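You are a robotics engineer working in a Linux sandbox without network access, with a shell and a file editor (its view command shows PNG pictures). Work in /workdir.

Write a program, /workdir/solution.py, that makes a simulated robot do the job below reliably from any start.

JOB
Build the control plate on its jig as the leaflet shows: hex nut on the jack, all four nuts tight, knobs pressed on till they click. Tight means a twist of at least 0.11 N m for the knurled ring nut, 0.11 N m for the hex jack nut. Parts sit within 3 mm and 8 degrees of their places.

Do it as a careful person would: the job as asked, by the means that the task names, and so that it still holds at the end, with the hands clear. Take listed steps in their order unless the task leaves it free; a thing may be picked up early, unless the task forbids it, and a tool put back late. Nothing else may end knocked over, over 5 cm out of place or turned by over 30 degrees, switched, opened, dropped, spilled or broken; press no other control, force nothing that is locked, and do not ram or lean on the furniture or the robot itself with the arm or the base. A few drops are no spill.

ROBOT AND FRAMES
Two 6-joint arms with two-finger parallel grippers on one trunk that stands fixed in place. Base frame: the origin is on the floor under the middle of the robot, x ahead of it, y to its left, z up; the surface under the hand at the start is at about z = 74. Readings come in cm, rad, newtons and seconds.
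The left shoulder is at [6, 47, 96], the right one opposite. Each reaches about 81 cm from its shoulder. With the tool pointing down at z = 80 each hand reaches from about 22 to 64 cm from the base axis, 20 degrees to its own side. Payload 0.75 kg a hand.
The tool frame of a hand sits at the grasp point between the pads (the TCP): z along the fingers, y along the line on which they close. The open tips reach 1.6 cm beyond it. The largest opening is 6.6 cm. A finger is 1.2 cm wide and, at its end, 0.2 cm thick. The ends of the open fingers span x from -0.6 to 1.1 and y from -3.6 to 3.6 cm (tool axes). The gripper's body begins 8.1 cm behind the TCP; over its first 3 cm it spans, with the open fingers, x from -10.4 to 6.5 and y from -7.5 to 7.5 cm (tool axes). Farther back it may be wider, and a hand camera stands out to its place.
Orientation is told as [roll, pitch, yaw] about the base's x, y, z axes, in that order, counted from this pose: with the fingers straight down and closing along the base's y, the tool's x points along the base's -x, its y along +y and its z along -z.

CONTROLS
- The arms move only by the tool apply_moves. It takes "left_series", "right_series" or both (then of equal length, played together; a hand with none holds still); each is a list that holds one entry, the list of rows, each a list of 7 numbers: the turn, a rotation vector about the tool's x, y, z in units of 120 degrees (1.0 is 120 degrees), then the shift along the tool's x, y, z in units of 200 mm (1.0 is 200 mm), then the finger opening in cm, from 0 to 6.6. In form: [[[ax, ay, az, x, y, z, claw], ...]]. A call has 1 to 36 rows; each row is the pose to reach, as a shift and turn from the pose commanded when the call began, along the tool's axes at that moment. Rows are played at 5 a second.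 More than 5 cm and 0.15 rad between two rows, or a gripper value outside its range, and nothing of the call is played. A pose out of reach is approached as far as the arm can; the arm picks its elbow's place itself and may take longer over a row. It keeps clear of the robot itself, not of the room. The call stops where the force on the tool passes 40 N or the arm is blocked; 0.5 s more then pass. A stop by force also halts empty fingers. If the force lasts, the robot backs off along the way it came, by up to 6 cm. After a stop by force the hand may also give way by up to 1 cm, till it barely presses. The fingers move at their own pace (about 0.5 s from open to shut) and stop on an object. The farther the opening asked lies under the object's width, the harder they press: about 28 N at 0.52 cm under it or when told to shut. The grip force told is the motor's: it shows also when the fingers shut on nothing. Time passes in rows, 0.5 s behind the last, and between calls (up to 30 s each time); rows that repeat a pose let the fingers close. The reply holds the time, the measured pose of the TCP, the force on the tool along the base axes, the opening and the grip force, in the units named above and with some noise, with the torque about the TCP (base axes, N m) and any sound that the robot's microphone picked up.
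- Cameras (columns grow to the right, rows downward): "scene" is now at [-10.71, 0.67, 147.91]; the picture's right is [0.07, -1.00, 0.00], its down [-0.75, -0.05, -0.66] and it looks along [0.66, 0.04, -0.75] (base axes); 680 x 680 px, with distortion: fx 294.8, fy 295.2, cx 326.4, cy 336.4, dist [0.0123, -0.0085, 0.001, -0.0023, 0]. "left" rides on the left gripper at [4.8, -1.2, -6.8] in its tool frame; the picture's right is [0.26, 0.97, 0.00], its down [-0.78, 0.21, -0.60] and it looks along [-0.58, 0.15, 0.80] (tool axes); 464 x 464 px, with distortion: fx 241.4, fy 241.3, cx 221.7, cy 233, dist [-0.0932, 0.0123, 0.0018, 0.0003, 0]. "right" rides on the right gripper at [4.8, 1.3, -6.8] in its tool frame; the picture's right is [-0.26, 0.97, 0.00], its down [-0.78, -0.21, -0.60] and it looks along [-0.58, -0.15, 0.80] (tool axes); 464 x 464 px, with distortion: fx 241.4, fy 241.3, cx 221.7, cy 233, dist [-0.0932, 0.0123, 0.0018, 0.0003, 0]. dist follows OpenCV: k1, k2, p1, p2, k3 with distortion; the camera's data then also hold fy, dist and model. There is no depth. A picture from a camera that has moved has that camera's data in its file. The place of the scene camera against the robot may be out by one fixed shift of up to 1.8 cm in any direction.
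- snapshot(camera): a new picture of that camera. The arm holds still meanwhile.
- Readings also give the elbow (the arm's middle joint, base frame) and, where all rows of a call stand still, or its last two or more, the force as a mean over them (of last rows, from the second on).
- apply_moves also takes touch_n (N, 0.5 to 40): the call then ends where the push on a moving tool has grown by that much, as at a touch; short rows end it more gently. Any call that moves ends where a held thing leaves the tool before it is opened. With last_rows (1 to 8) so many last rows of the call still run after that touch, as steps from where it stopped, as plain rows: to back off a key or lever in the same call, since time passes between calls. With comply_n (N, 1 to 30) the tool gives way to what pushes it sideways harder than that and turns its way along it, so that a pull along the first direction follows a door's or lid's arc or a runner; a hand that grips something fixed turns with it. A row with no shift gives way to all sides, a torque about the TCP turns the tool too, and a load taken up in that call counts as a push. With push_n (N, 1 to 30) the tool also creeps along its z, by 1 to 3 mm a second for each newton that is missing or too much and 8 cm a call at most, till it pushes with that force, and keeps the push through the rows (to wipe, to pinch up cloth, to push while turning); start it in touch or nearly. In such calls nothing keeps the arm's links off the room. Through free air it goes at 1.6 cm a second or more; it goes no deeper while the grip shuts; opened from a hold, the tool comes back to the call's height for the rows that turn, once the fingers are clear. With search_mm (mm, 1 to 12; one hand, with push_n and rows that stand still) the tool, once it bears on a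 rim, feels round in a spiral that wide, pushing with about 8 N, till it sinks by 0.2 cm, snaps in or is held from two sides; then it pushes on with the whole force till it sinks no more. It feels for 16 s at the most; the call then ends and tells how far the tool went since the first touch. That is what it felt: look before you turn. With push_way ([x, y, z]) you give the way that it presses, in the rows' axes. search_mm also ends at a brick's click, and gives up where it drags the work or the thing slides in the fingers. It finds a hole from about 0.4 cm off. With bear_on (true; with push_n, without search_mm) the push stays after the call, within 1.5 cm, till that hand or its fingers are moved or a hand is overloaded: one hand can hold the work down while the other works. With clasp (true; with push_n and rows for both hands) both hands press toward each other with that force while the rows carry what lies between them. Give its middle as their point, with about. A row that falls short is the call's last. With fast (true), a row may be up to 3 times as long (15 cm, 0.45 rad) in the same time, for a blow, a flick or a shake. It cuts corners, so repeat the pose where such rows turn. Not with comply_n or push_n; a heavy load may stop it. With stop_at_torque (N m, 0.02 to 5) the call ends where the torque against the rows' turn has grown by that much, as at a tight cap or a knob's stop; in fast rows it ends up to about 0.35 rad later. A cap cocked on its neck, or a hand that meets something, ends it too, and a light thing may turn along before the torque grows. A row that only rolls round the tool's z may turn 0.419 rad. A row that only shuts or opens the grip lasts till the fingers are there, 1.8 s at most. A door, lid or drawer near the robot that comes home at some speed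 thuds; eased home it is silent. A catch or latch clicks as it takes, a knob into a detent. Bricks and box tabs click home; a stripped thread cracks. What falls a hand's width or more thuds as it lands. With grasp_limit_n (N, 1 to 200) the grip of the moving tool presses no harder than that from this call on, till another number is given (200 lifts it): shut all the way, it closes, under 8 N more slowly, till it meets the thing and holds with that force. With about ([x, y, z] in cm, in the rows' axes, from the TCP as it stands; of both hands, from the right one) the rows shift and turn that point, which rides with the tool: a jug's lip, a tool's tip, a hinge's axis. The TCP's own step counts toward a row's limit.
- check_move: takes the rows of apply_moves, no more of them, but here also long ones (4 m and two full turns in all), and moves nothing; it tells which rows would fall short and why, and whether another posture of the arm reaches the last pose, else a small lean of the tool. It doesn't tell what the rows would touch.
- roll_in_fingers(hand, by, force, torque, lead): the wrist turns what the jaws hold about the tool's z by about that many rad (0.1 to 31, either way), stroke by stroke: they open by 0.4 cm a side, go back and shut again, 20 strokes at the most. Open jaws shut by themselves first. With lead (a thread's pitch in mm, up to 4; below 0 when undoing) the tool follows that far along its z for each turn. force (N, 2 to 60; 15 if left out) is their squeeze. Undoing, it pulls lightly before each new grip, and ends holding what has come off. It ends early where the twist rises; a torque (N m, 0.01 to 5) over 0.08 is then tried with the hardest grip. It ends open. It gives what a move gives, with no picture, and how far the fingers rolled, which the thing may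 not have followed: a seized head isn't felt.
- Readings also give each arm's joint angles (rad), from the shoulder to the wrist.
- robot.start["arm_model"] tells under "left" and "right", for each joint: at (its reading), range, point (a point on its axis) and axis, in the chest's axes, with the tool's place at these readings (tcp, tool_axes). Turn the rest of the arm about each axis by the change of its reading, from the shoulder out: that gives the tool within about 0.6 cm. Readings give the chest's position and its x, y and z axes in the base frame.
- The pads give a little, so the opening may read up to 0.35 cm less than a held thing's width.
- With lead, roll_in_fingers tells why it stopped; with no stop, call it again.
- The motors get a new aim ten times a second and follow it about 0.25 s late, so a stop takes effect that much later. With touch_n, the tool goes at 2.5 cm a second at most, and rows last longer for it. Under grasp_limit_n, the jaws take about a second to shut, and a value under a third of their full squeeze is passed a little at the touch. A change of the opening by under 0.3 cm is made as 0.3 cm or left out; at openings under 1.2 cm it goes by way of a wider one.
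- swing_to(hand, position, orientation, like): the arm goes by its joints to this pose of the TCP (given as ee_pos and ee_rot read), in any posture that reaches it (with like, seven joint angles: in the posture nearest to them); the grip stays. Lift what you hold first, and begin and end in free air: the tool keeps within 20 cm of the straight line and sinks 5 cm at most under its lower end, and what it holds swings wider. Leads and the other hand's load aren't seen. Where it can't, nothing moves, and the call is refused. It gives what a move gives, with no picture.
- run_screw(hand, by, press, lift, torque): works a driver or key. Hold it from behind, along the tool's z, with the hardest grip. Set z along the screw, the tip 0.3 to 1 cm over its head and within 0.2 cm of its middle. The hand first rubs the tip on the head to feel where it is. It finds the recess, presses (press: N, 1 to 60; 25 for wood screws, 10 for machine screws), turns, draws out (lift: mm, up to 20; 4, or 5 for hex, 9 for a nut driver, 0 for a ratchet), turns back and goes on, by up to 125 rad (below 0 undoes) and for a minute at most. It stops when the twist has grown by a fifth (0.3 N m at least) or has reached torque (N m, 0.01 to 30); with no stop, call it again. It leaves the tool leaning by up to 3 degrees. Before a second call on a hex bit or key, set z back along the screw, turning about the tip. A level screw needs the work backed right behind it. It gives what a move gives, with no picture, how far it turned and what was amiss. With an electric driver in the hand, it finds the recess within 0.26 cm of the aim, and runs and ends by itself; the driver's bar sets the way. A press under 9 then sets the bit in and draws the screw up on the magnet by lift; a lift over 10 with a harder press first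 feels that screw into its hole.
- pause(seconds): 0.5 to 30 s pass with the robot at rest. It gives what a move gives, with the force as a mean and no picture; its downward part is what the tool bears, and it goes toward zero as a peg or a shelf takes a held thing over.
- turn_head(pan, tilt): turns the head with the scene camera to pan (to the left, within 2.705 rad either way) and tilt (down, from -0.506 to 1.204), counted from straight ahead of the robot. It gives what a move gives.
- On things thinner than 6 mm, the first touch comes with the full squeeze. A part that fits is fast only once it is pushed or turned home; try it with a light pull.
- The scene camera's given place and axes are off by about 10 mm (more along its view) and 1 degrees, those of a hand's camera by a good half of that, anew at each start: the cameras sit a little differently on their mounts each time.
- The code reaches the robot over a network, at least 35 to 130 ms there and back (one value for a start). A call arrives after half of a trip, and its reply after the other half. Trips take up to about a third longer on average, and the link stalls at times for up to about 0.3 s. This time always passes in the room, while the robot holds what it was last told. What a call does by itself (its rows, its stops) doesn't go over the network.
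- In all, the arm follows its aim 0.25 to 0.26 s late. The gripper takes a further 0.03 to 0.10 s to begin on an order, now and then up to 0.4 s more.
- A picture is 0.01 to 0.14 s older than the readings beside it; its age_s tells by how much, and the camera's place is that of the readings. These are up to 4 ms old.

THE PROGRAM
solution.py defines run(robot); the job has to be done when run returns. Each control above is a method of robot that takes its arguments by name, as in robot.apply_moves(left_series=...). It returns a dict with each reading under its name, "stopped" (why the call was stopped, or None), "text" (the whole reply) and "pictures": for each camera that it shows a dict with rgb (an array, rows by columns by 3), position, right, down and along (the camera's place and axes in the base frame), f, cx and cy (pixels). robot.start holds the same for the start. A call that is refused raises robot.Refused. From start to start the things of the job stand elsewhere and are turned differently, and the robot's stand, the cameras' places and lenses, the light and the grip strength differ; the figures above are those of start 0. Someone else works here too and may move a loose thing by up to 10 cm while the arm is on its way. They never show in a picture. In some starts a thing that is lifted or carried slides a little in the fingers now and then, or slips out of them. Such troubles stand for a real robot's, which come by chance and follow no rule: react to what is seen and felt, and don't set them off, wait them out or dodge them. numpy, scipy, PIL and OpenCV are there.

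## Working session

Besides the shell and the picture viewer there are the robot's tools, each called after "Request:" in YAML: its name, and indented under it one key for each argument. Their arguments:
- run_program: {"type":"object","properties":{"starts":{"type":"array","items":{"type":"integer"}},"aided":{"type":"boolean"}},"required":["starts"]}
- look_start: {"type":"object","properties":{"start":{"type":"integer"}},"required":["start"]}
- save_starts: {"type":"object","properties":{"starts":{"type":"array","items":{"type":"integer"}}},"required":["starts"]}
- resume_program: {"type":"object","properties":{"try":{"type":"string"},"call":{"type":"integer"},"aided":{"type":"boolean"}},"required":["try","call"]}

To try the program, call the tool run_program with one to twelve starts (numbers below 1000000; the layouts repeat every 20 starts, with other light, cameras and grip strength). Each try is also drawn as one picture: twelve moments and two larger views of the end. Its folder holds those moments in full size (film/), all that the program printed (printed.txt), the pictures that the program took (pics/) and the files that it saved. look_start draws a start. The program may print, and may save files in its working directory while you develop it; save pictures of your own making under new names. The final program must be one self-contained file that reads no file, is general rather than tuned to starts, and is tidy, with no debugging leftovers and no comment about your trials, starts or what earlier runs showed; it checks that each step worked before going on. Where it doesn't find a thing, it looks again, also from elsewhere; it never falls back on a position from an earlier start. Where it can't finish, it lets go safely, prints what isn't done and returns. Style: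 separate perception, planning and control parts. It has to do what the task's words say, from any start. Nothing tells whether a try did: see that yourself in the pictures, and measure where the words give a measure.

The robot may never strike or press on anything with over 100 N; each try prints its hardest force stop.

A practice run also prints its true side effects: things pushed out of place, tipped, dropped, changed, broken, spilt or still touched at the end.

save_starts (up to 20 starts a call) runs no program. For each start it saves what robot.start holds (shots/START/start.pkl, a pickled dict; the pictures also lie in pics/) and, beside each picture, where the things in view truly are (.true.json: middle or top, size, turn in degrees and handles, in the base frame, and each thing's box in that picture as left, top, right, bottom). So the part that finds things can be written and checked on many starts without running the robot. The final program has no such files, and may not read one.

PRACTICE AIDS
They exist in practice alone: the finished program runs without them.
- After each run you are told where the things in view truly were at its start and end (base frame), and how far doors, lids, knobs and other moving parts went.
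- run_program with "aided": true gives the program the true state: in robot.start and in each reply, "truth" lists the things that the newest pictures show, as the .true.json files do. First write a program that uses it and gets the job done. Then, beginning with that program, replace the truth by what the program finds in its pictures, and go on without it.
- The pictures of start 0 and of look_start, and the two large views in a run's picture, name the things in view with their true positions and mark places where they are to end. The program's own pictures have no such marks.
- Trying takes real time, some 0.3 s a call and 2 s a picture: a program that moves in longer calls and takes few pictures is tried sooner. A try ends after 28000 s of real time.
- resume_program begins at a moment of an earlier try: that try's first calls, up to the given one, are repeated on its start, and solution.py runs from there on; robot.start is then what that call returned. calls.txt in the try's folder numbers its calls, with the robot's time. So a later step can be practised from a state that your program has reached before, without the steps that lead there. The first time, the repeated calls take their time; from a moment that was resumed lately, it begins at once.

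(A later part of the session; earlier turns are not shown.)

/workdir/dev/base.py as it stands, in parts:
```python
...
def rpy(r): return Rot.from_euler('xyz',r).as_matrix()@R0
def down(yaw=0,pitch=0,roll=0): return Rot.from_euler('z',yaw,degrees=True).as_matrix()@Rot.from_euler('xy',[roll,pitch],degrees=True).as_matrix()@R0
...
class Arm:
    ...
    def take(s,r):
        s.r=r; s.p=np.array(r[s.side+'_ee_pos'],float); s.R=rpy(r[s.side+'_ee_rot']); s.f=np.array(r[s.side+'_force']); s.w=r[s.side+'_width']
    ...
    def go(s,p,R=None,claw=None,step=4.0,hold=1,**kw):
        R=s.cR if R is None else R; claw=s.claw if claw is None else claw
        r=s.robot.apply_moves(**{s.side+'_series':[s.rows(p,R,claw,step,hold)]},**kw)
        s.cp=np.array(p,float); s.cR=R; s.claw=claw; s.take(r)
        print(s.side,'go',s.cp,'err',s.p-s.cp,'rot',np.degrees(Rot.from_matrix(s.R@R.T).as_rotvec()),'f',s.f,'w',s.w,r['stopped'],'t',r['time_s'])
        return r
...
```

View /workdir/v/m0.png

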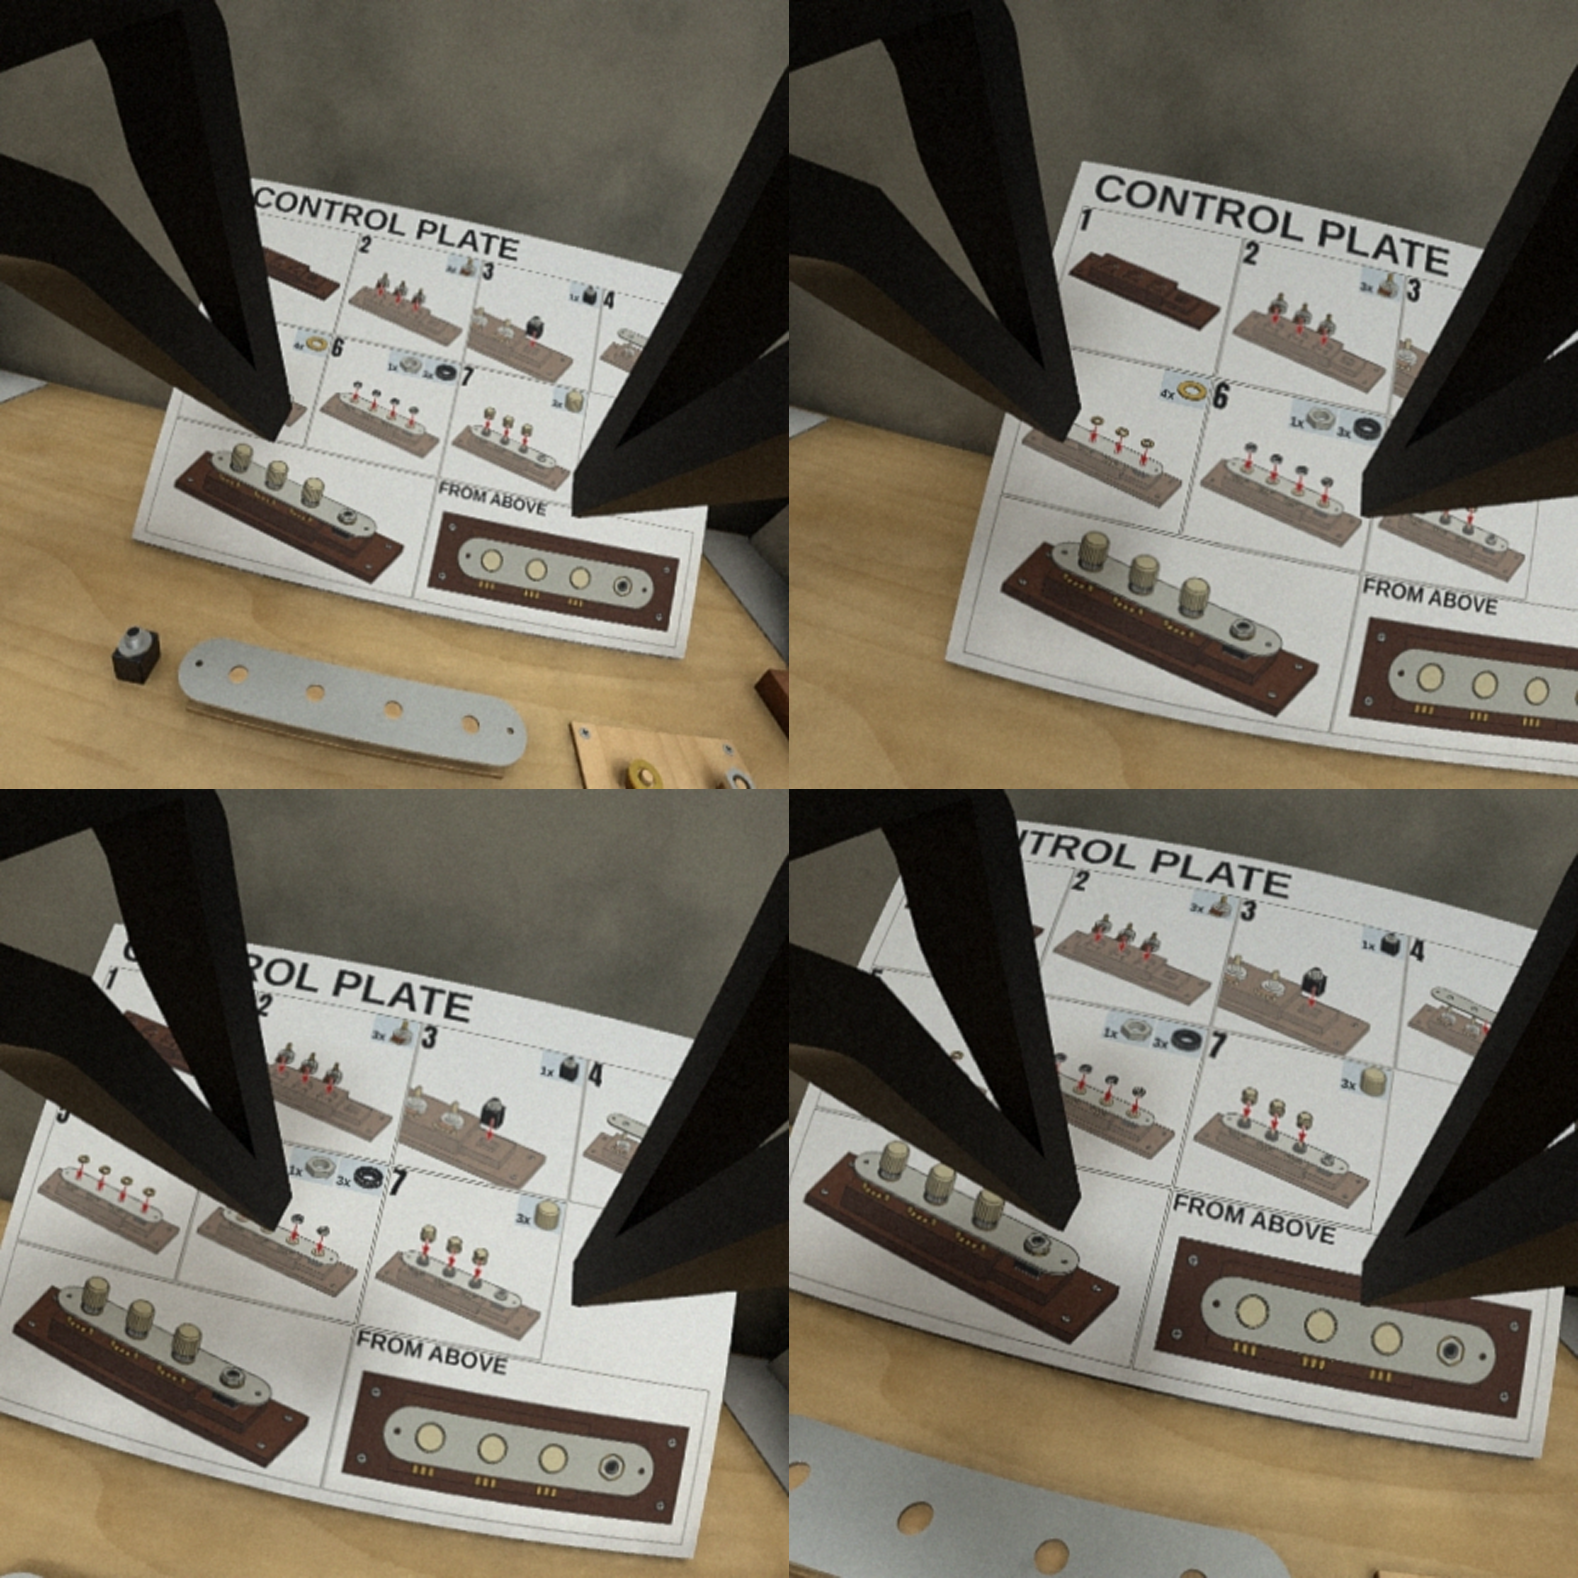

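View /workdir/v/m1.png

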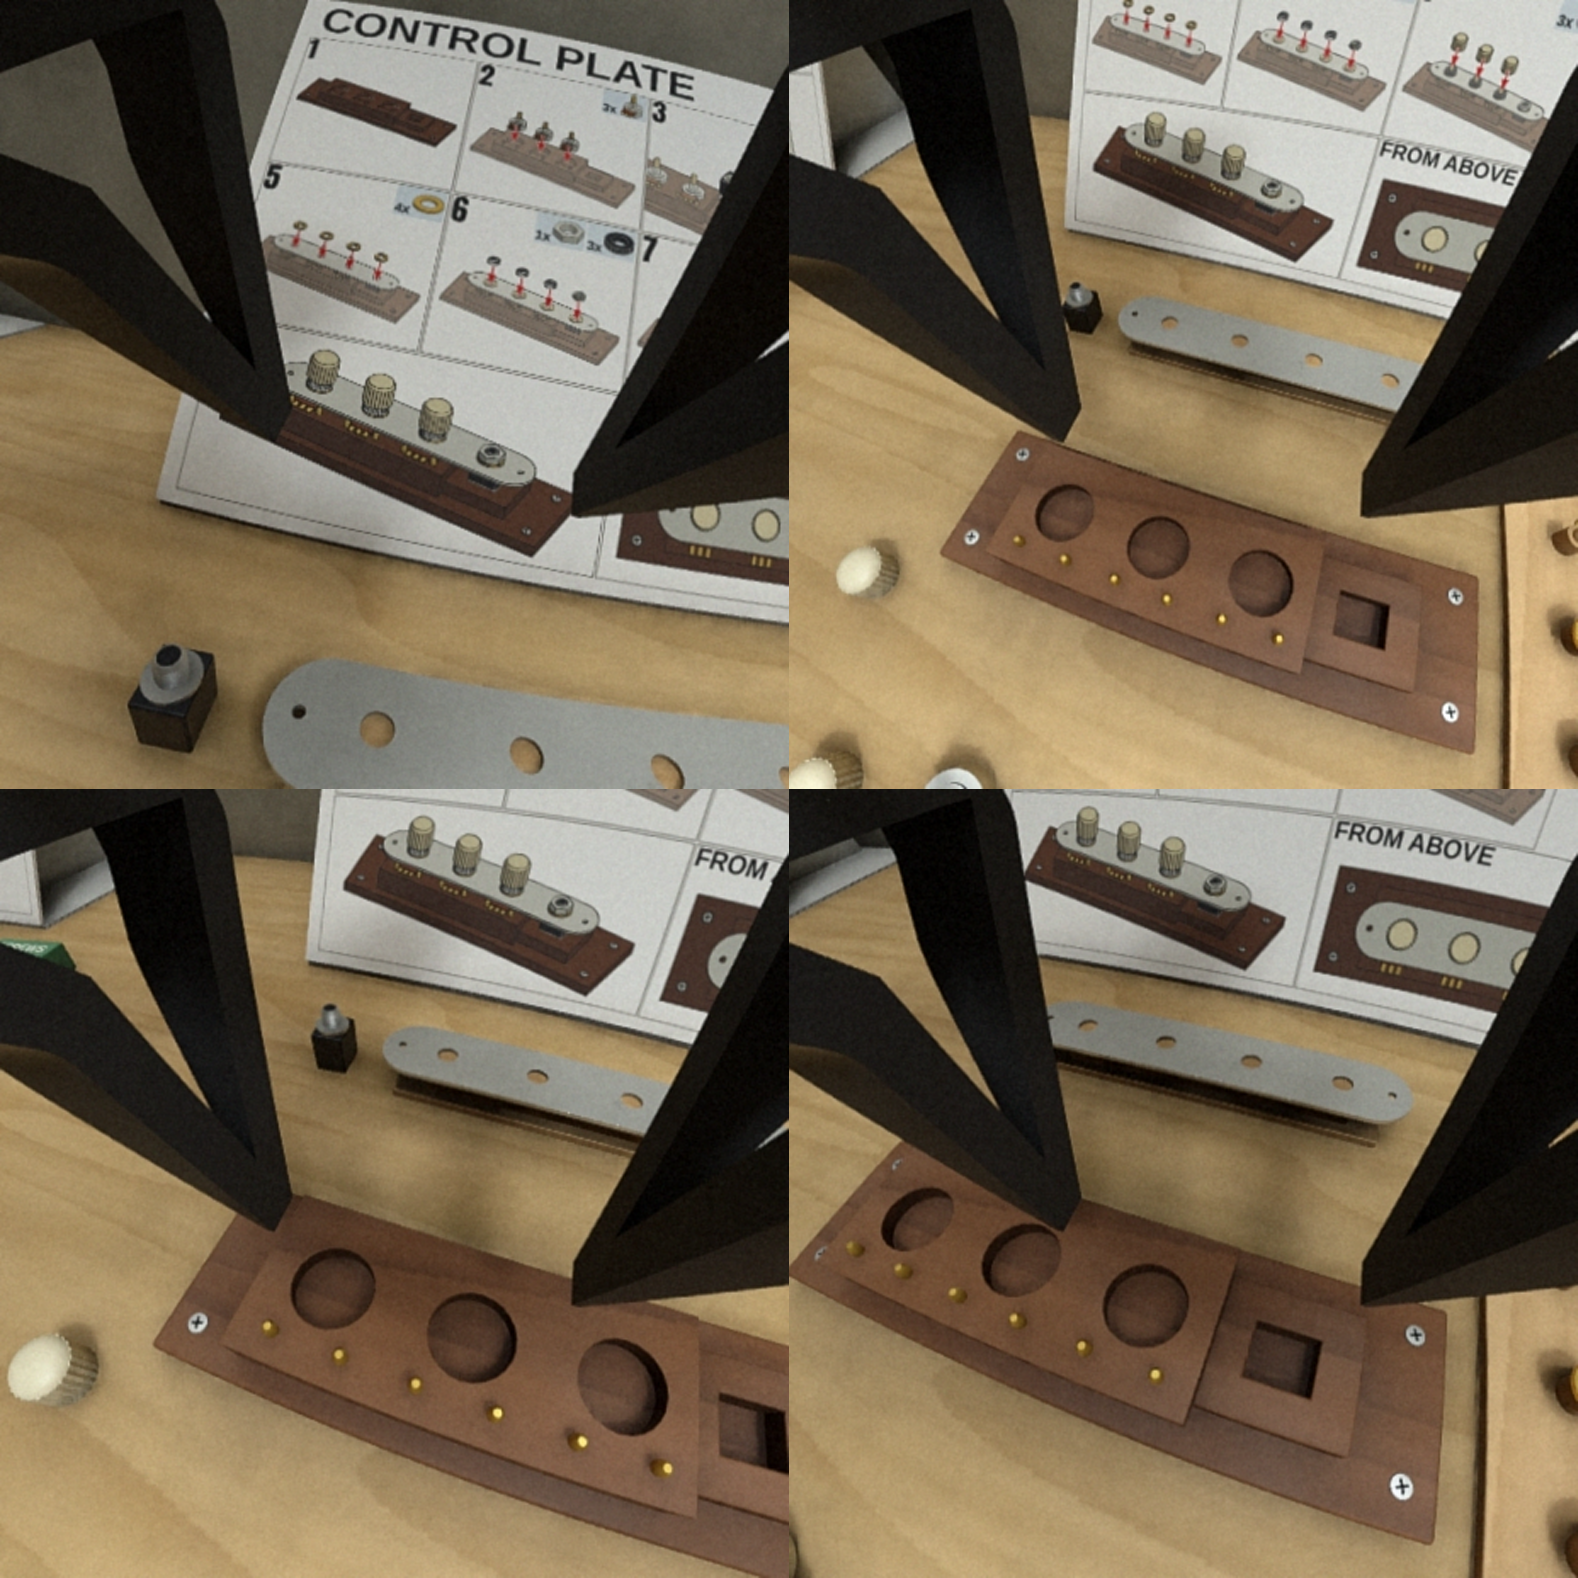

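View /workdir/v/m2.png

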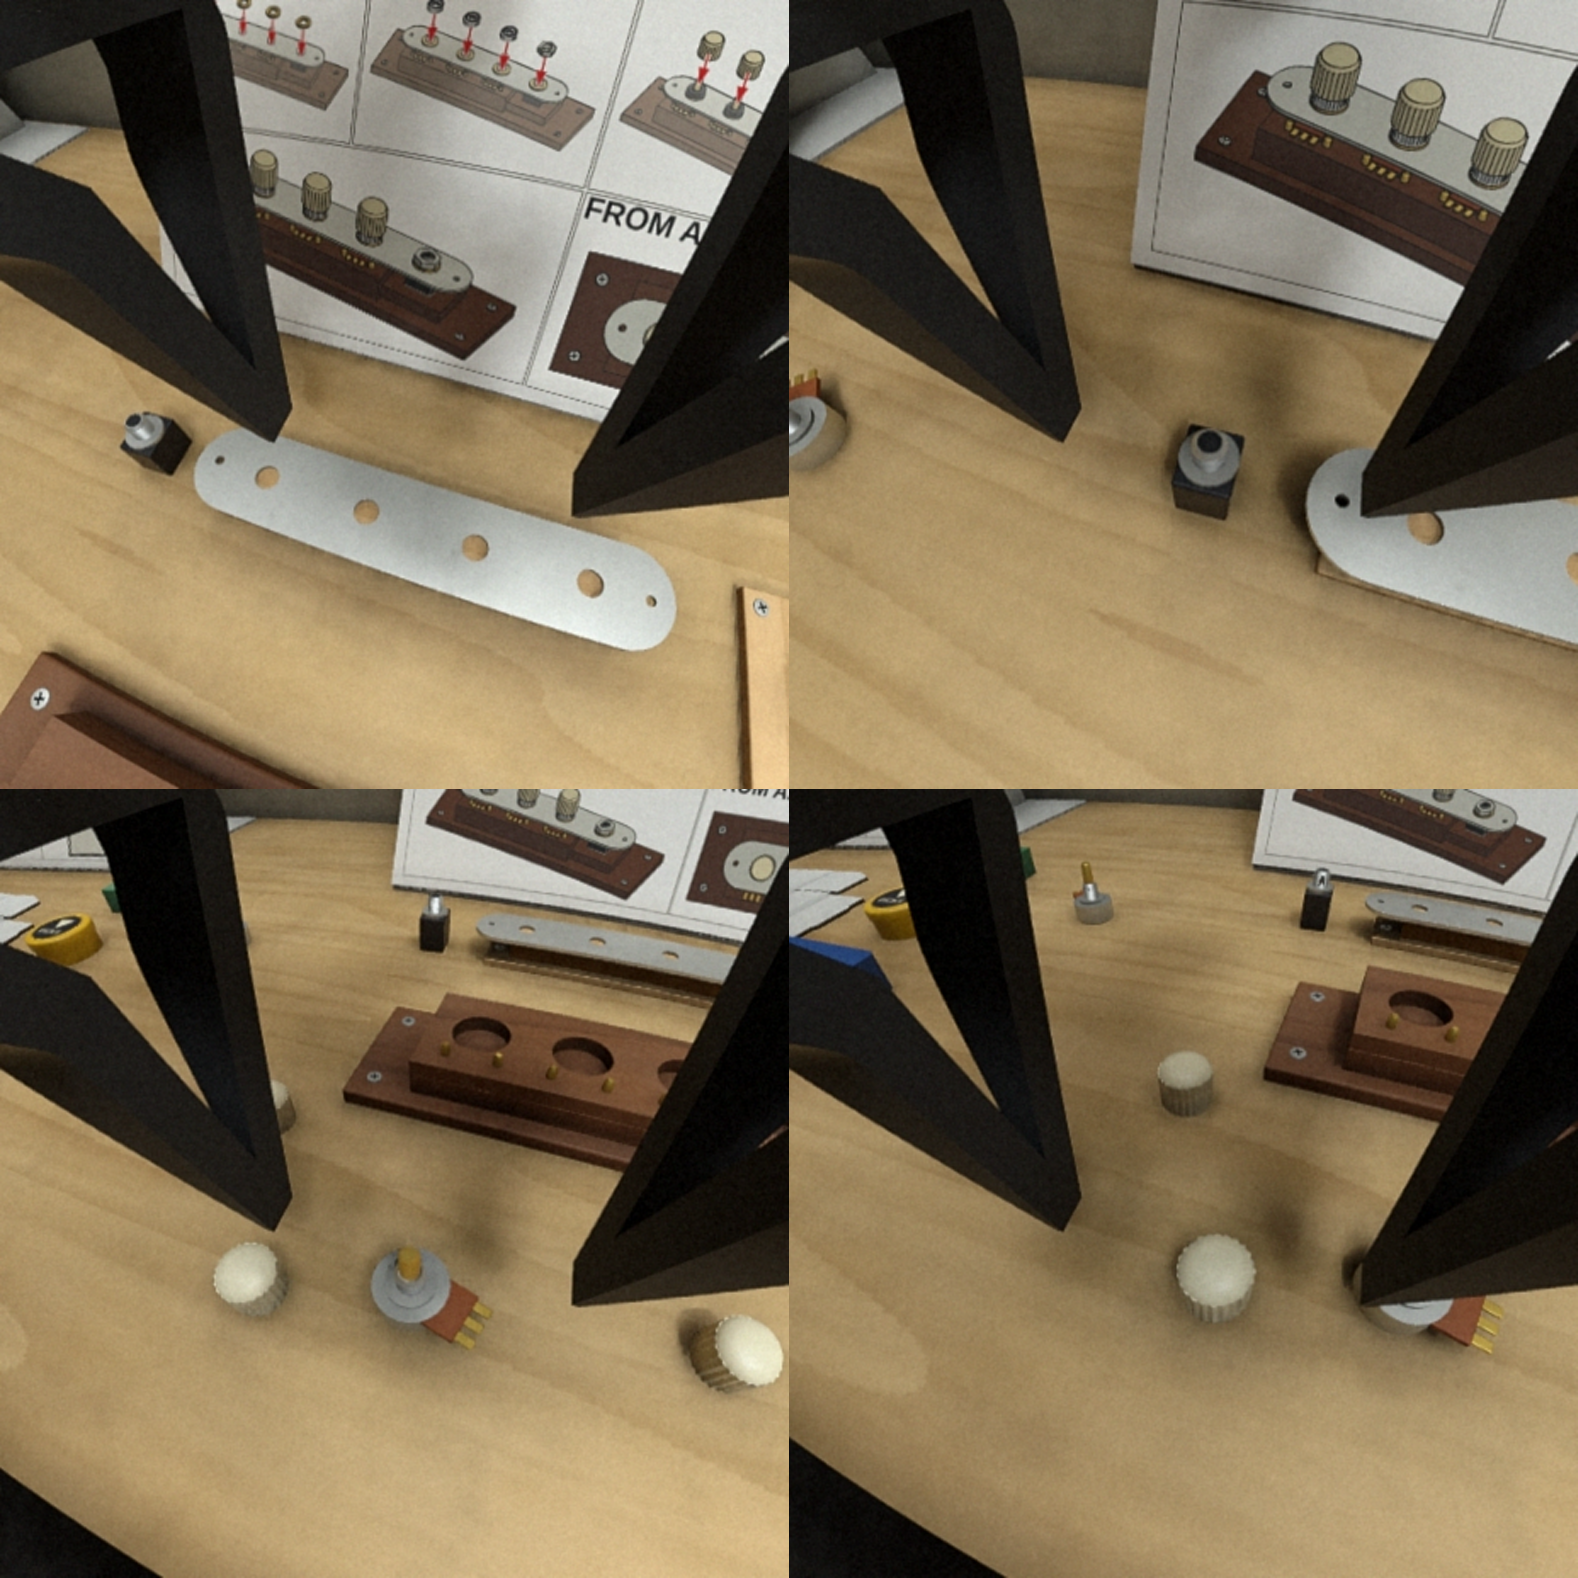

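View /workdir/v/m3.png

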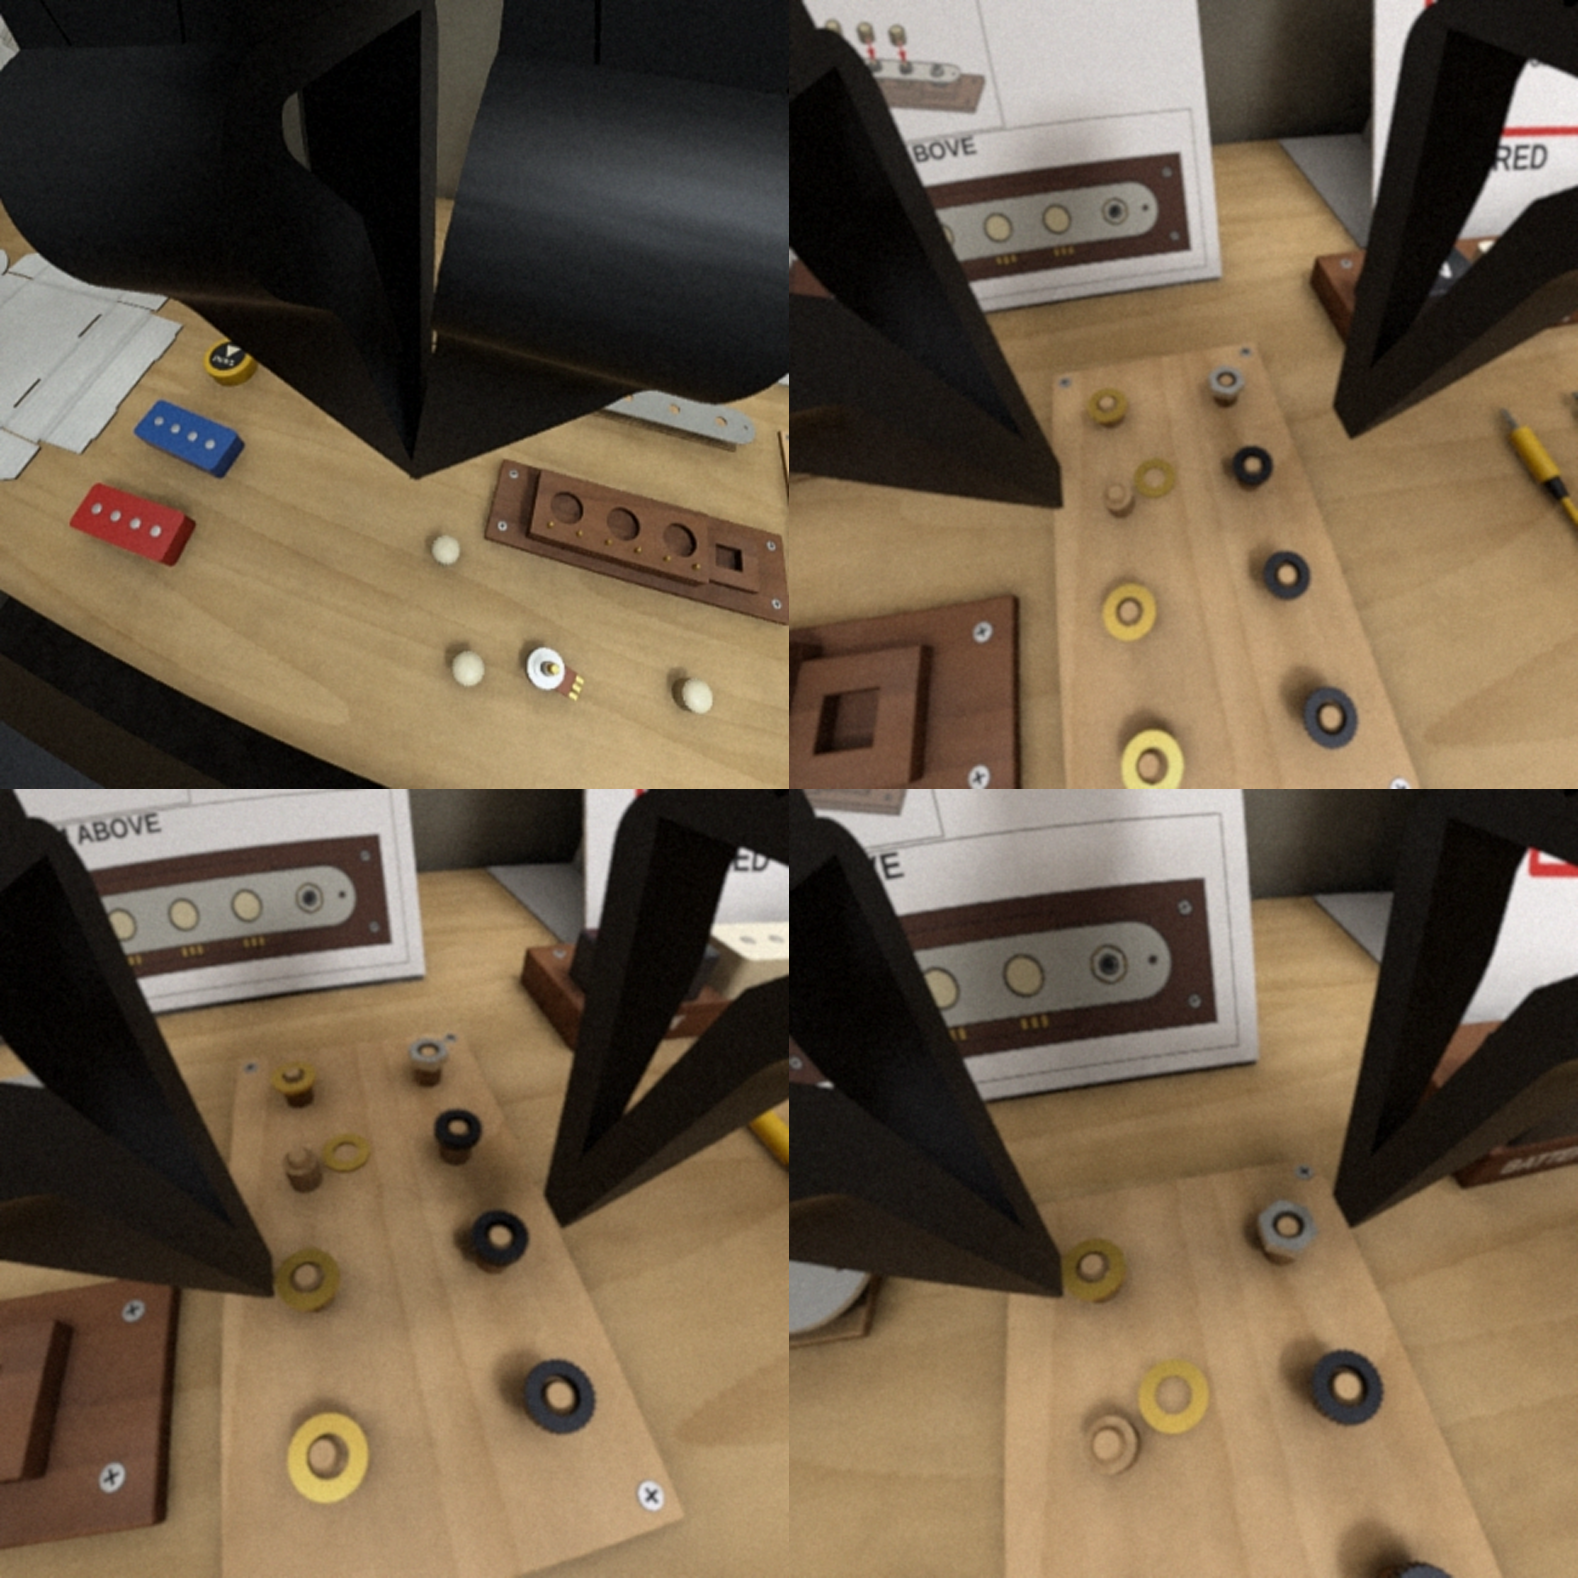

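```bash
cd /workdir; python3 - <<'E'
import pickle, numpy as np
np.set_printoptions(precision=3,suppress=True,linewidth=200)
for s in range(20):
    d=pickle.load(open(f'shots/{s}/start.pkl','rb'))
    m=d['arm_model']
    o=[]
    for side in ('left','right'):
        P=np.array(m[side]['point'])
        o+= [P[1], np.linalg.norm(P[3]-P[1]).round(2), np.linalg.norm(P[5]-P[3]).round(2), np.linalg.norm(m[side]['tcp']-P[5]).round(2)]
    p=d['pictures']
    print(s,*o,d['chest position'],p['left']['f'],p['left']['cx'],p['left']['cy'],p['left']['dist'],p['right']['f'],p['scene']['f'],p['scene']['position'],d['head pan, tilt'])
import sys; sys.path.insert(0,'dev')
from base import *
for s in range(6):
    d=pickle.load(open(f'shots/{s}/start.pkl','rb'))
    for side in ('left','right'):
        R=rpy(d[side+'_ee_rot']); p=d['pictures'][side]
        print(side,R.T@(p['position']-d[side+'_ee_pos']),R.T@p['right'],R.T@p['along'],d[side+'_ee_pos'],d[side+'_ee_rot'])
E
```

```text
0 [ 6. 47.  0.] 30.59 29.99 19.98 [  6. -47.   0.] 30.59 29.99 19.97 [-0.02, -0.01, 96.0] 241.4 221.7 233.0 [-0.093  0.012  0.002  0.     0.   ] 241.4 294.8 [-10.71   0.67 147.91] [0.066, 0.848]
1 [ 6. 47.  0.] 30.59 30.0 19.97 [  6. -47.   0.] 30.59 29.99 19.97 [0.01, 0.0, 95.99] 241.4 221.7 233.0 [-0.093  0.012  0.002  0.     0.   ] 241.4 326.5 [-11.45  -0.56 147.01] [-0.059, 0.942]
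2 [ 6. 47.  0.] 30.58 30.0 19.97 [  6. -47.   0.] 30.59 30.0 19.98 [0.02, -0.0, 95.99] 241.4 221.7 233.0 [-0.093  0.012  0.002  0.     0.   ] 241.4 326.8 [ -9.95  -2.   149.32] [-0.183, 0.714]
3 [ 6. 47.  0.] 30.59 30.0 19.97 [  6. -47.   0.] 30.58 30.0 19.97 [0.01, -0.0, 95.99] 241.4 221.7 233.0 [-0.093  0.012  0.002  0.     0.   ] 241.4 302.6 [-10.09  -0.68 148.82] [-0.065, 0.761]
4 [ 6. 47.  0.] 30.59 30.0 19.97 [  6. -47.   0.] 30.58 29.99 19.98 [-0.0, 0.01, 95.98] 241.4 221.7 233.0 [-0.093  0.012  0.002  0.     0.   ] 241.4 287.0 [-12.35   1.19 146.2 ] [0.143, 1.035]
5 [ 6. 47.  0.] 30.58 30.0 19.97 [  6. -47.   0.] 30.58 29.99 19.97 [-0.0, -0.02, 96.0] 241.4 221.7 233.0 [-0.093  0.012  0.002  0.     0.   ] 241.4 294.3 [-11.3   -1.7  147.33] [-0.178, 0.908]
6 [ 6. 47.  0.] 30.59 30.0 19.97 [  6. -47.   0.] 30.59 30.0 19.98 [0.02, 0.0, 96.01] 241.4 221.7 233.0 [-0.093  0.012  0.002  0.     0.   ] 241.4 315.9 [-11.19   0.55 147.31] [0.058, 0.911]
7 [ 6. 47.  0.] 30.59 30.0 19.98 [  6. -47.   0.] 30.59 30.0 19.97 [0.0, -0.02, 95.99] 241.4 221.7 233.0 [-0.093  0.012  0.002  0.     0.   ] 241.4 314.2 [-13.48   2.37 145.5 ] [0.318, 1.122]
8 [ 6. 47.  0.] 30.58 30.0 19.97 [  6. -47.   0.] 30.59 30.0 19.97 [-0.01, 0.0, 96.0] 241.4 221.7 233.0 [-0.093  0.012  0.002  0.     0.   ] 241.4 329.6 [-11.54   0.08 146.91] [0.009, 0.953]
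9 [ 6. 47.  0.] 30.58 30.0 19.97 [  6. -47.   0.] 30.59 30.0 19.97 [-0.01, -0.0, 95.99] 241.4 221.7 233.0 [-0.093  0.012  0.002  0.     0.   ] 241.4 334.0 [-11.11  -0.14 147.39] [-0.014, 0.902]
10 [ 6. 47.  0.] 30.58 30.0 19.97 [  6. -47.   0.] 30.59 30.0 19.97 [-0.0, 0.01, 96.01] 241.4 221.7 233.0 [-0.093  0.012  0.002  0.     0.   ] 241.4 307.0 [-12.44   2.59 146.4 ] [0.304, 1.011]
11 [ 6. 47.  0.] 30.59 30.0 19.97 [  6. -47.   0.] 30.59 30.01 19.97 [0.02, 0.0, 96.0] 241.4 221.7 233.0 [-0.093  0.012  0.002  0.     0.   ] 241.4 322.2 [-11.66  -0.62 146.8 ] [-0.07, 0.965]
12 [ 6. 47.  0.] 30.58 30.0 19.97 [  6. -47.   0.] 30.59 30.0 19.97 [-0.0, 0.01, 96.0] 241.4 221.7 233.0 [-0.093  0.012  0.002  0.     0.   ] 241.4 322.8 [-11.96  -0.25 146.49] [-0.03, 1.002]
13 [ 6. 47.  0.] 30.58 30.01 19.98 [  6. -47.   0.] 30.59 30.0 19.97 [0.0, -0.02, 96.0] 241.4 221.7 233.0 [-0.093  0.012  0.002  0.     0.   ] 241.4 313.8 [-13.39   1.95 145.48] [0.26, 1.124]
14 [ 6. 47.  0.] 30.59 30.0 19.97 [  6. -47.   0.] 30.59 30.0 19.97 [-0.01, -0.01, 96.0] 241.4 221.7 233.0 [-0.093  0.012  0.002  0.     0.   ] 241.4 354.8 [-11.19  -0.11 147.29] [-0.01, 0.913]
15 [ 6. 47.  0.] 30.59 30.0 19.97 [  6. -47.   0.] 30.59 30.0 19.98 [-0.01, 0.0, 95.98] 241.4 221.7 233.0 [-0.093  0.012  0.002  0.     0.   ] 241.4 313.3 [-12.74   0.59 145.81] [0.073, 1.082]
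16 [ 6. 47.  0.] 30.58 30.0 19.97 [  6. -47.   0.] 30.59 30.01 19.97 [-0.01, 0.03, 96.0] 241.4 221.7 233.0 [-0.093  0.012  0.002  0.     0.   ] 241.4 294.9 [-10.74   3.21 148.55] [0.312, 0.787]
17 [ 6. 47.  0.] 30.58 30.0 19.97 [  6. -47.   0.] 30.58 30.0 19.97 [0.0, -0.0, 96.0] 241.4 221.7 233.0 [-0.093  0.012  0.002  0.     0.   ] 241.4 305.2 [-13.09   0.47 145.51] [0.061, 1.119]
18 [ 6. 47.  0.] 30.58 30.0 19.97 [  6. -47.   0.] 30.59 30.0 19.97 [0.0, 0.01, 96.0] 241.4 221.7 233.0 [-0.093  0.012  0.002  0.     0.   ] 241.4 363.4 [-11.3   -1.9  147.38] [-0.199, 0.902]
19 [ 6. 47.  0.] 30.58 30.0 19.98 [  6. -47.   0.] 30.59 30.01 19.98 [-0.01, 0.01, 96.0] 241.4 221.7 233.0 [-0.093  0.012  0.002  0.     0.   ] 241.4 320.0 [-11.13   0.53 147.38] [0.056, 0.902]
left [ 4.752 -1.275 -6.832] [0.255 0.967 0.001] [-0.577  0.151  0.803] [32.36, 14.3, 102.4] [0.011, 0.009, 0.0]
right [ 4.724  1.146 -6.799] [-0.257  0.966  0.   ] [-0.576 -0.153  0.803] [33.92, -10.09, 102.31] [-0.01, 0.007, 0.003]
left [ 4.73  -1.205 -6.805] [0.256 0.967 0.001] [-0.577  0.152  0.803] [27.55, 9.19, 107.63] [0.014, 0.007, 0.002]
right [ 4.842  1.332 -6.736] [-0.257  0.967  0.001] [-0.576 -0.154  0.803] [30.73, -17.7, 106.27] [-0.007, 0.007, 0.004]
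left [ 4.808 -1.255 -6.811] [0.254 0.967 0.001] [-0.577  0.151  0.803] [33.64, 11.18, 104.75] [0.011, 0.007, 0.0]
right [ 4.831  1.212 -6.778] [-0.257  0.966 -0.   ] [-0.577 -0.154  0.802] [26.21, -12.44, 107.11] [-0.01, 0.005, 0.002]
left [ 4.746 -1.223 -6.822] [0.256 0.967 0.001] [-0.575  0.151  0.804] [34.64, 7.52, 102.99] [0.012, 0.007, -0.001]
right [ 4.877  1.286 -6.763] [-0.257  0.967  0.002] [-0.575 -0.155  0.803] [37.58, -25.62, 106.71] [-0.005, 0.007, 0.0]
left [ 4.705 -1.297 -6.833] [ 0.256  0.967 -0.001] [-0.577  0.153  0.802] [35.29, 2.09, 95.8] [0.012, 0.007, -0.002]
right [ 4.63   1.293 -6.787] [-0.257  0.967 -0.001] [-0.577 -0.153  0.802] [34.97, -22.97, 103.48] [-0.007, 0.007, -0.002]
left [ 4.788 -1.259 -6.792] [ 0.254  0.967 -0.001] [-0.578  0.152  0.802] [35.25, 3.25, 95.85] [0.012, 0.007, 0.0]
right [ 4.782  1.166 -6.788] [-0.258  0.966 -0.   ] [-0.576 -0.154  0.803] [38.69, -29.43, 102.53] [-0.005, 0.008, 0.002]
```

```bash
cd /workdir; cat >> dev/base.py <<'E'
def expm(v):
    return cv2.Rodrigues(np.asarray(v,float).reshape(3,1))[0]
def logm(R): return Rot.from_matrix(R).as_rotvec()
J6=[0,1,3,4,5,6]
class Kin:
    def __init__(s,m,chest=(0,0,96.)):
        s.q0=np.array(m['at'])[J6]; s.P=np.array(m['point'])[J6]+chest; A=np.array(m['axis'])[J6]; s.A=A/np.linalg.norm(A,axis=1)[:,None]
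        s.lim=np.array(m['range'])[J6]; s.p0=np.array(m['tcp'])+chest; s.R0=Rot.from_matrix(np.array(m['tool_axes']).T).as_matrix()
    def fk(s,q,jac=False):
        R=np.eye(3); t=np.zeros(3); A=[];P=[]
        for a,p,d in zip(s.A,s.P,q-s.q0):
            A.append(R@a); P.append(R@p+t)
            r=expm(a*d); t=t+R@(p-r@p); R=R@r
        p=R@s.p0+t; R=R@s.R0
        if not jac: return p,R
        A=np.array(A); P=np.array(P)
        return p,R,np.vstack([np.cross(A,p-P).T,A.T]),A,P
    def ik(s,p,R,q):
        q=np.array(q,float)
        for i in range(60):
            p1,R1,J,_,_=s.fk(q,True)
            e=np.r_[p-p1,20*logm(R@R1.T)]; J=J*np.r_[1,1,1,20,20,20][:,None]
            if np.abs(e).max()<1e-4: return q
            d=np.linalg.solve(J.T@J+0.05*np.eye(6),J.T@e); d*=min(1,0.4/np.abs(d).max())
            q=np.clip(q+d,s.lim[:,0],s.lim[:,1])
        return None
E
cat > dev/e2.py <<'E'
import sys; sys.path.insert(0,'/workdir/dev')
from base import *
def run(robot):
    log=[]
    L=Arm(robot,'left'); Rr=Arm(robot,'right')
    Rr.go([30,-25,102],down())
    K=Kin(robot.start['arm_model']['left'])
    def rec(tag):
        q=K.ik(L.p,L.R,np.array(L.r['left_joint angles'])[J6]); qc=K.ik(L.cp,L.cR,q)
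        log.append((tag,q,qc,L.r)); print('   ',tag,'qc',qc,'err mrad',np.round((q-qc)*1000,1),'rd',np.round((np.array(L.r['left_joint angles'])[J6]-q)*1000,1))
        return q,qc
    import builtins,base
    base.print=lambda *a:None
    for pos in ([41,10,90],[28,25,90]):
        L.go(pos,down()); q,qc=rec('start')
        for t in (0.5,1,3):
            L.take(robot.pause(seconds=t)); rec('pause')
        for j in range(6):
            for d in (0.06,0.063,0.053,0.043,0.033,0.02,0.0):
                qq=qc.copy(); qq[j]+=d
                L.go(*K.fk(qq),hold=0); rec(f'j{j} {d}')
    pickle.dump(log,open('log.pkl','wb'))
E
cp dev/e2.py solution.py
```

```text
(no output)
```

Request:
run_program:
  starts: [0]

```text
start 0: the program ran to its end; ended at 84 s after 93 calls; force stops 0; side effects: none; picture: runs/005_start0/film.png
truly, at the start (base frame, cm): control pot middle [29.2, 15.0, 75.6], turned -15.0 degrees; control pot middle [29.8, -6.3, 75.6], turned 106.0 degrees; control pot middle [49.1, 36.2, 75.6], turned 136.0 degrees; jack socket middle [51.9, 22.1, 75.5], turned 4.0 degrees; bare control plate middle [52.0, 10.0, 75.8], turned -90.0 degrees; brass washer middle [37.3, -6.0, 75.7], turned 95.0 degrees; brass washer middle [41.8, -5.9, 75.7], turned 90.0 degrees; brass washer middle [47.1, -7.5, 74.6], turned 99.0 degrees; brass washer middle [50.6, -5.9, 75.7], turned 90.0 degrees; knurled ring nut middle [37.4, -11.5, 75.8], turned 90.0 degrees; knurled ring nut middle [41.8, -11.5, 75.8], turned 90.0 degrees; knurled ring nut middle [46.2, -11.5, 75.8], turned 90.0 degrees; hex jack nut middle [50.6, -11.5, 75.8], turned 90.0 degrees; cream dome knob middle [27.9, 20.5, 74.9], turned 30.0 degrees; cream dome knob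 middle [34.7, 24.0, 74.9], turned 161.0 degrees; cream dome knob middle [30.3, 5.9, 74.9], turned 87.0 degrees
truly, at the end (base frame, cm): control pot middle [29.2, 15.0, 75.6], turned -15.0 degrees; control pot middle [29.8, -6.3, 75.6], turned 106.0 degrees; jack socket middle [51.9, 22.1, 75.5], turned 4.0 degrees; bare control plate middle [52.0, 10.0, 75.8], turned -90.0 degrees; brass washer middle [37.3, -6.0, 75.7], turned 95.0 degrees; brass washer middle [41.8, -5.9, 75.7], turned 90.0 degrees; knurled ring nut middle [37.4, -11.5, 75.8], turned 90.0 degrees; knurled ring nut middle [41.8, -11.5, 75.8], turned 90.0 degrees; knurled ring nut middle [46.2, -11.5, 75.8], turned 90.0 degrees; cream dome knob middle [27.9, 20.5, 74.9], turned 30.0 degrees; cream dome knob middle [34.7, 24.0, 74.9], turned 161.0 degrees; cream dome knob middle [30.3, 5.9, 74.9], turned 87.0 degrees; red pickup middle [28.5, 47.5, 75.0], turned -87.0 degrees; yellow lead middle [33.5, -27.5, 74.2]; blue pickup middle [36.5, 47.5, 75.0], turned -94.0 degrees; yellow plug middle [44.4, -25.1, 74.5], turned -90.0 degrees
10.4 -5.1 -4.4] rd [-0.6 -0.2  0.6  1.   0.7 -1.6]
    j3 0.043 qc [ 0.785 -0.006  2.142  0.044  1.006  0.784] err mrad [ 0.5 11.9  4.6  4.3 -4.1 -3.8] rd [-0.6  1.   0.8  1.1 -0.3 -0.2]
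    j3 0.033 qc [ 0.785 -0.006  2.142  0.034  1.006  0.784] err mrad [ 0.3 11.7  4.  14.3 -3.4 -4. ] rd [-0.4  1.2 -0.6 -0.9 -1.1  0. ]
    j3 0.02 qc [ 0.785 -0.006  2.142  0.021  1.006  0.784] err mrad [ 0.2 11.9  3.9 12.1 -3.2 -5.1] rd [-0.2 -0.9 -0.5  0.4  0.7  1.1]
    j3 0.0 qc [ 0.785 -0.006  2.142  0.001  1.006  0.784] err mrad [-3.2 12.3  3.5 11.7 -3.1 -7.6] rd [ 0.1 -1.4 -0.1 -0.3  0.6  1.6]
    j4 0.06 qc [ 0.785 -0.006  2.142  0.001  1.066  0.784] err mrad [ 2.  11.8  2.8  3.5 -5.3  1. ] rd [-0.1 -0.9  0.6  1.  -0.1 -1. ]
    j4 0.063 qc [ 0.785 -0.006  2.142  0.001  1.069  0.784] err mrad [ 2.7 11.7  2.3  2.7 -5.6  2. ] rd [-0.7 -0.8  1.2  1.7 -0.9 -2. ]
    j4 0.053 qc [ 0.785 -0.006  2.142  0.001  1.059  0.784] err mrad [ 2.1 11.2  2.3  3.3  2.7 -0.8] rd [-0.1 -0.3  1.1 -0.9  0.8  0.8]
    j4 0.043 qc [ 0.785 -0.006  2.142  0.001  1.049  0.784] err mrad [ 1.4 11.2  1.8  5.7  1.3 -3.3] rd [ 0.5 -0.3 -0.4 -1.2  0.2  1.3]
    j4 0.033 qc [ 0.785 -0.006  2.142  0.001  1.039  0.784] err mrad [ 1.   9.9  2.4  5.6 -0.8 -5.4] rd [-1.1  1.  -1.   0.8 -0.7 -0.6]
    j4 0.02 qc [ 0.785 -0.006  2.142  0.001  1.026  0.784] err mrad [ 1.2 10.4  1.5  4.   1.4 -4.2] rd [-1.3 -1.5 -0.1  0.4  0.2 -1.8]
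    j4 0.0 qc [ 0.785 -0.006  2.142  0.001  1.006  0.784] err mrad [ 0.7  9.7  0.8  2.4  4.4 -4.6] rd [-0.8 -0.7  0.6  2.  -1.8 -1.4]
    j5 0.06 qc [ 0.785 -0.006  2.142  0.001  1.006  0.844] err mrad [ -0.7  10.    1.1   7.2  -3.  -15.6] rd [ 0.6 -1.1  0.3  1.2  0.5 -1.4]
    j5 0.063 qc [ 0.785 -0.006  2.142  0.001  1.006  0.847] err mrad [ -0.7  10.3   0.4   7.2  -2.5 -18.6] rd [-0.4 -1.3  1.   1.2  0.1  0.6]
    j5 0.053 qc [ 0.785 -0.006  2.142  0.001  1.006  0.837] err mrad [-0.9  8.6  2.1  7.1 -5.3 -8.7] rd [-0.2  0.3 -0.7  1.4  2.9  0.7]
    j5 0.043 qc [ 0.785 -0.006  2.142  0.001  1.006  0.827] err mrad [-0.7  9.1  1.1  7.2 -2.  -1.6] rd [-0.4 -0.1 -0.7  1.2  0.5 -1.4]
    j5 0.033 qc [ 0.785 -0.006  2.142  0.001  1.006  0.817] err mrad [ 0.9  9.4 -0.1  2.1 -0.9  1.8] rd [-1.  -0.5  0.5  0.4 -0.6  0.2]
    j5 0.02 qc [ 0.785 -0.006  2.142  0.001  1.006  0.804] err mrad [-0.1  7.2  1.1  7.7 -2.  -1.3] rd [ 0.   1.8 -0.7  0.7 -0.4  0.3]
    j5 0.0 qc [ 0.785 -0.006  2.142  0.001  1.006  0.784] err mrad [-0.   7.7  0.5  7.6 -1.8 -0.1] rd [-0.1  0.3 -0.1  0.9 -0.7  0.1]
```

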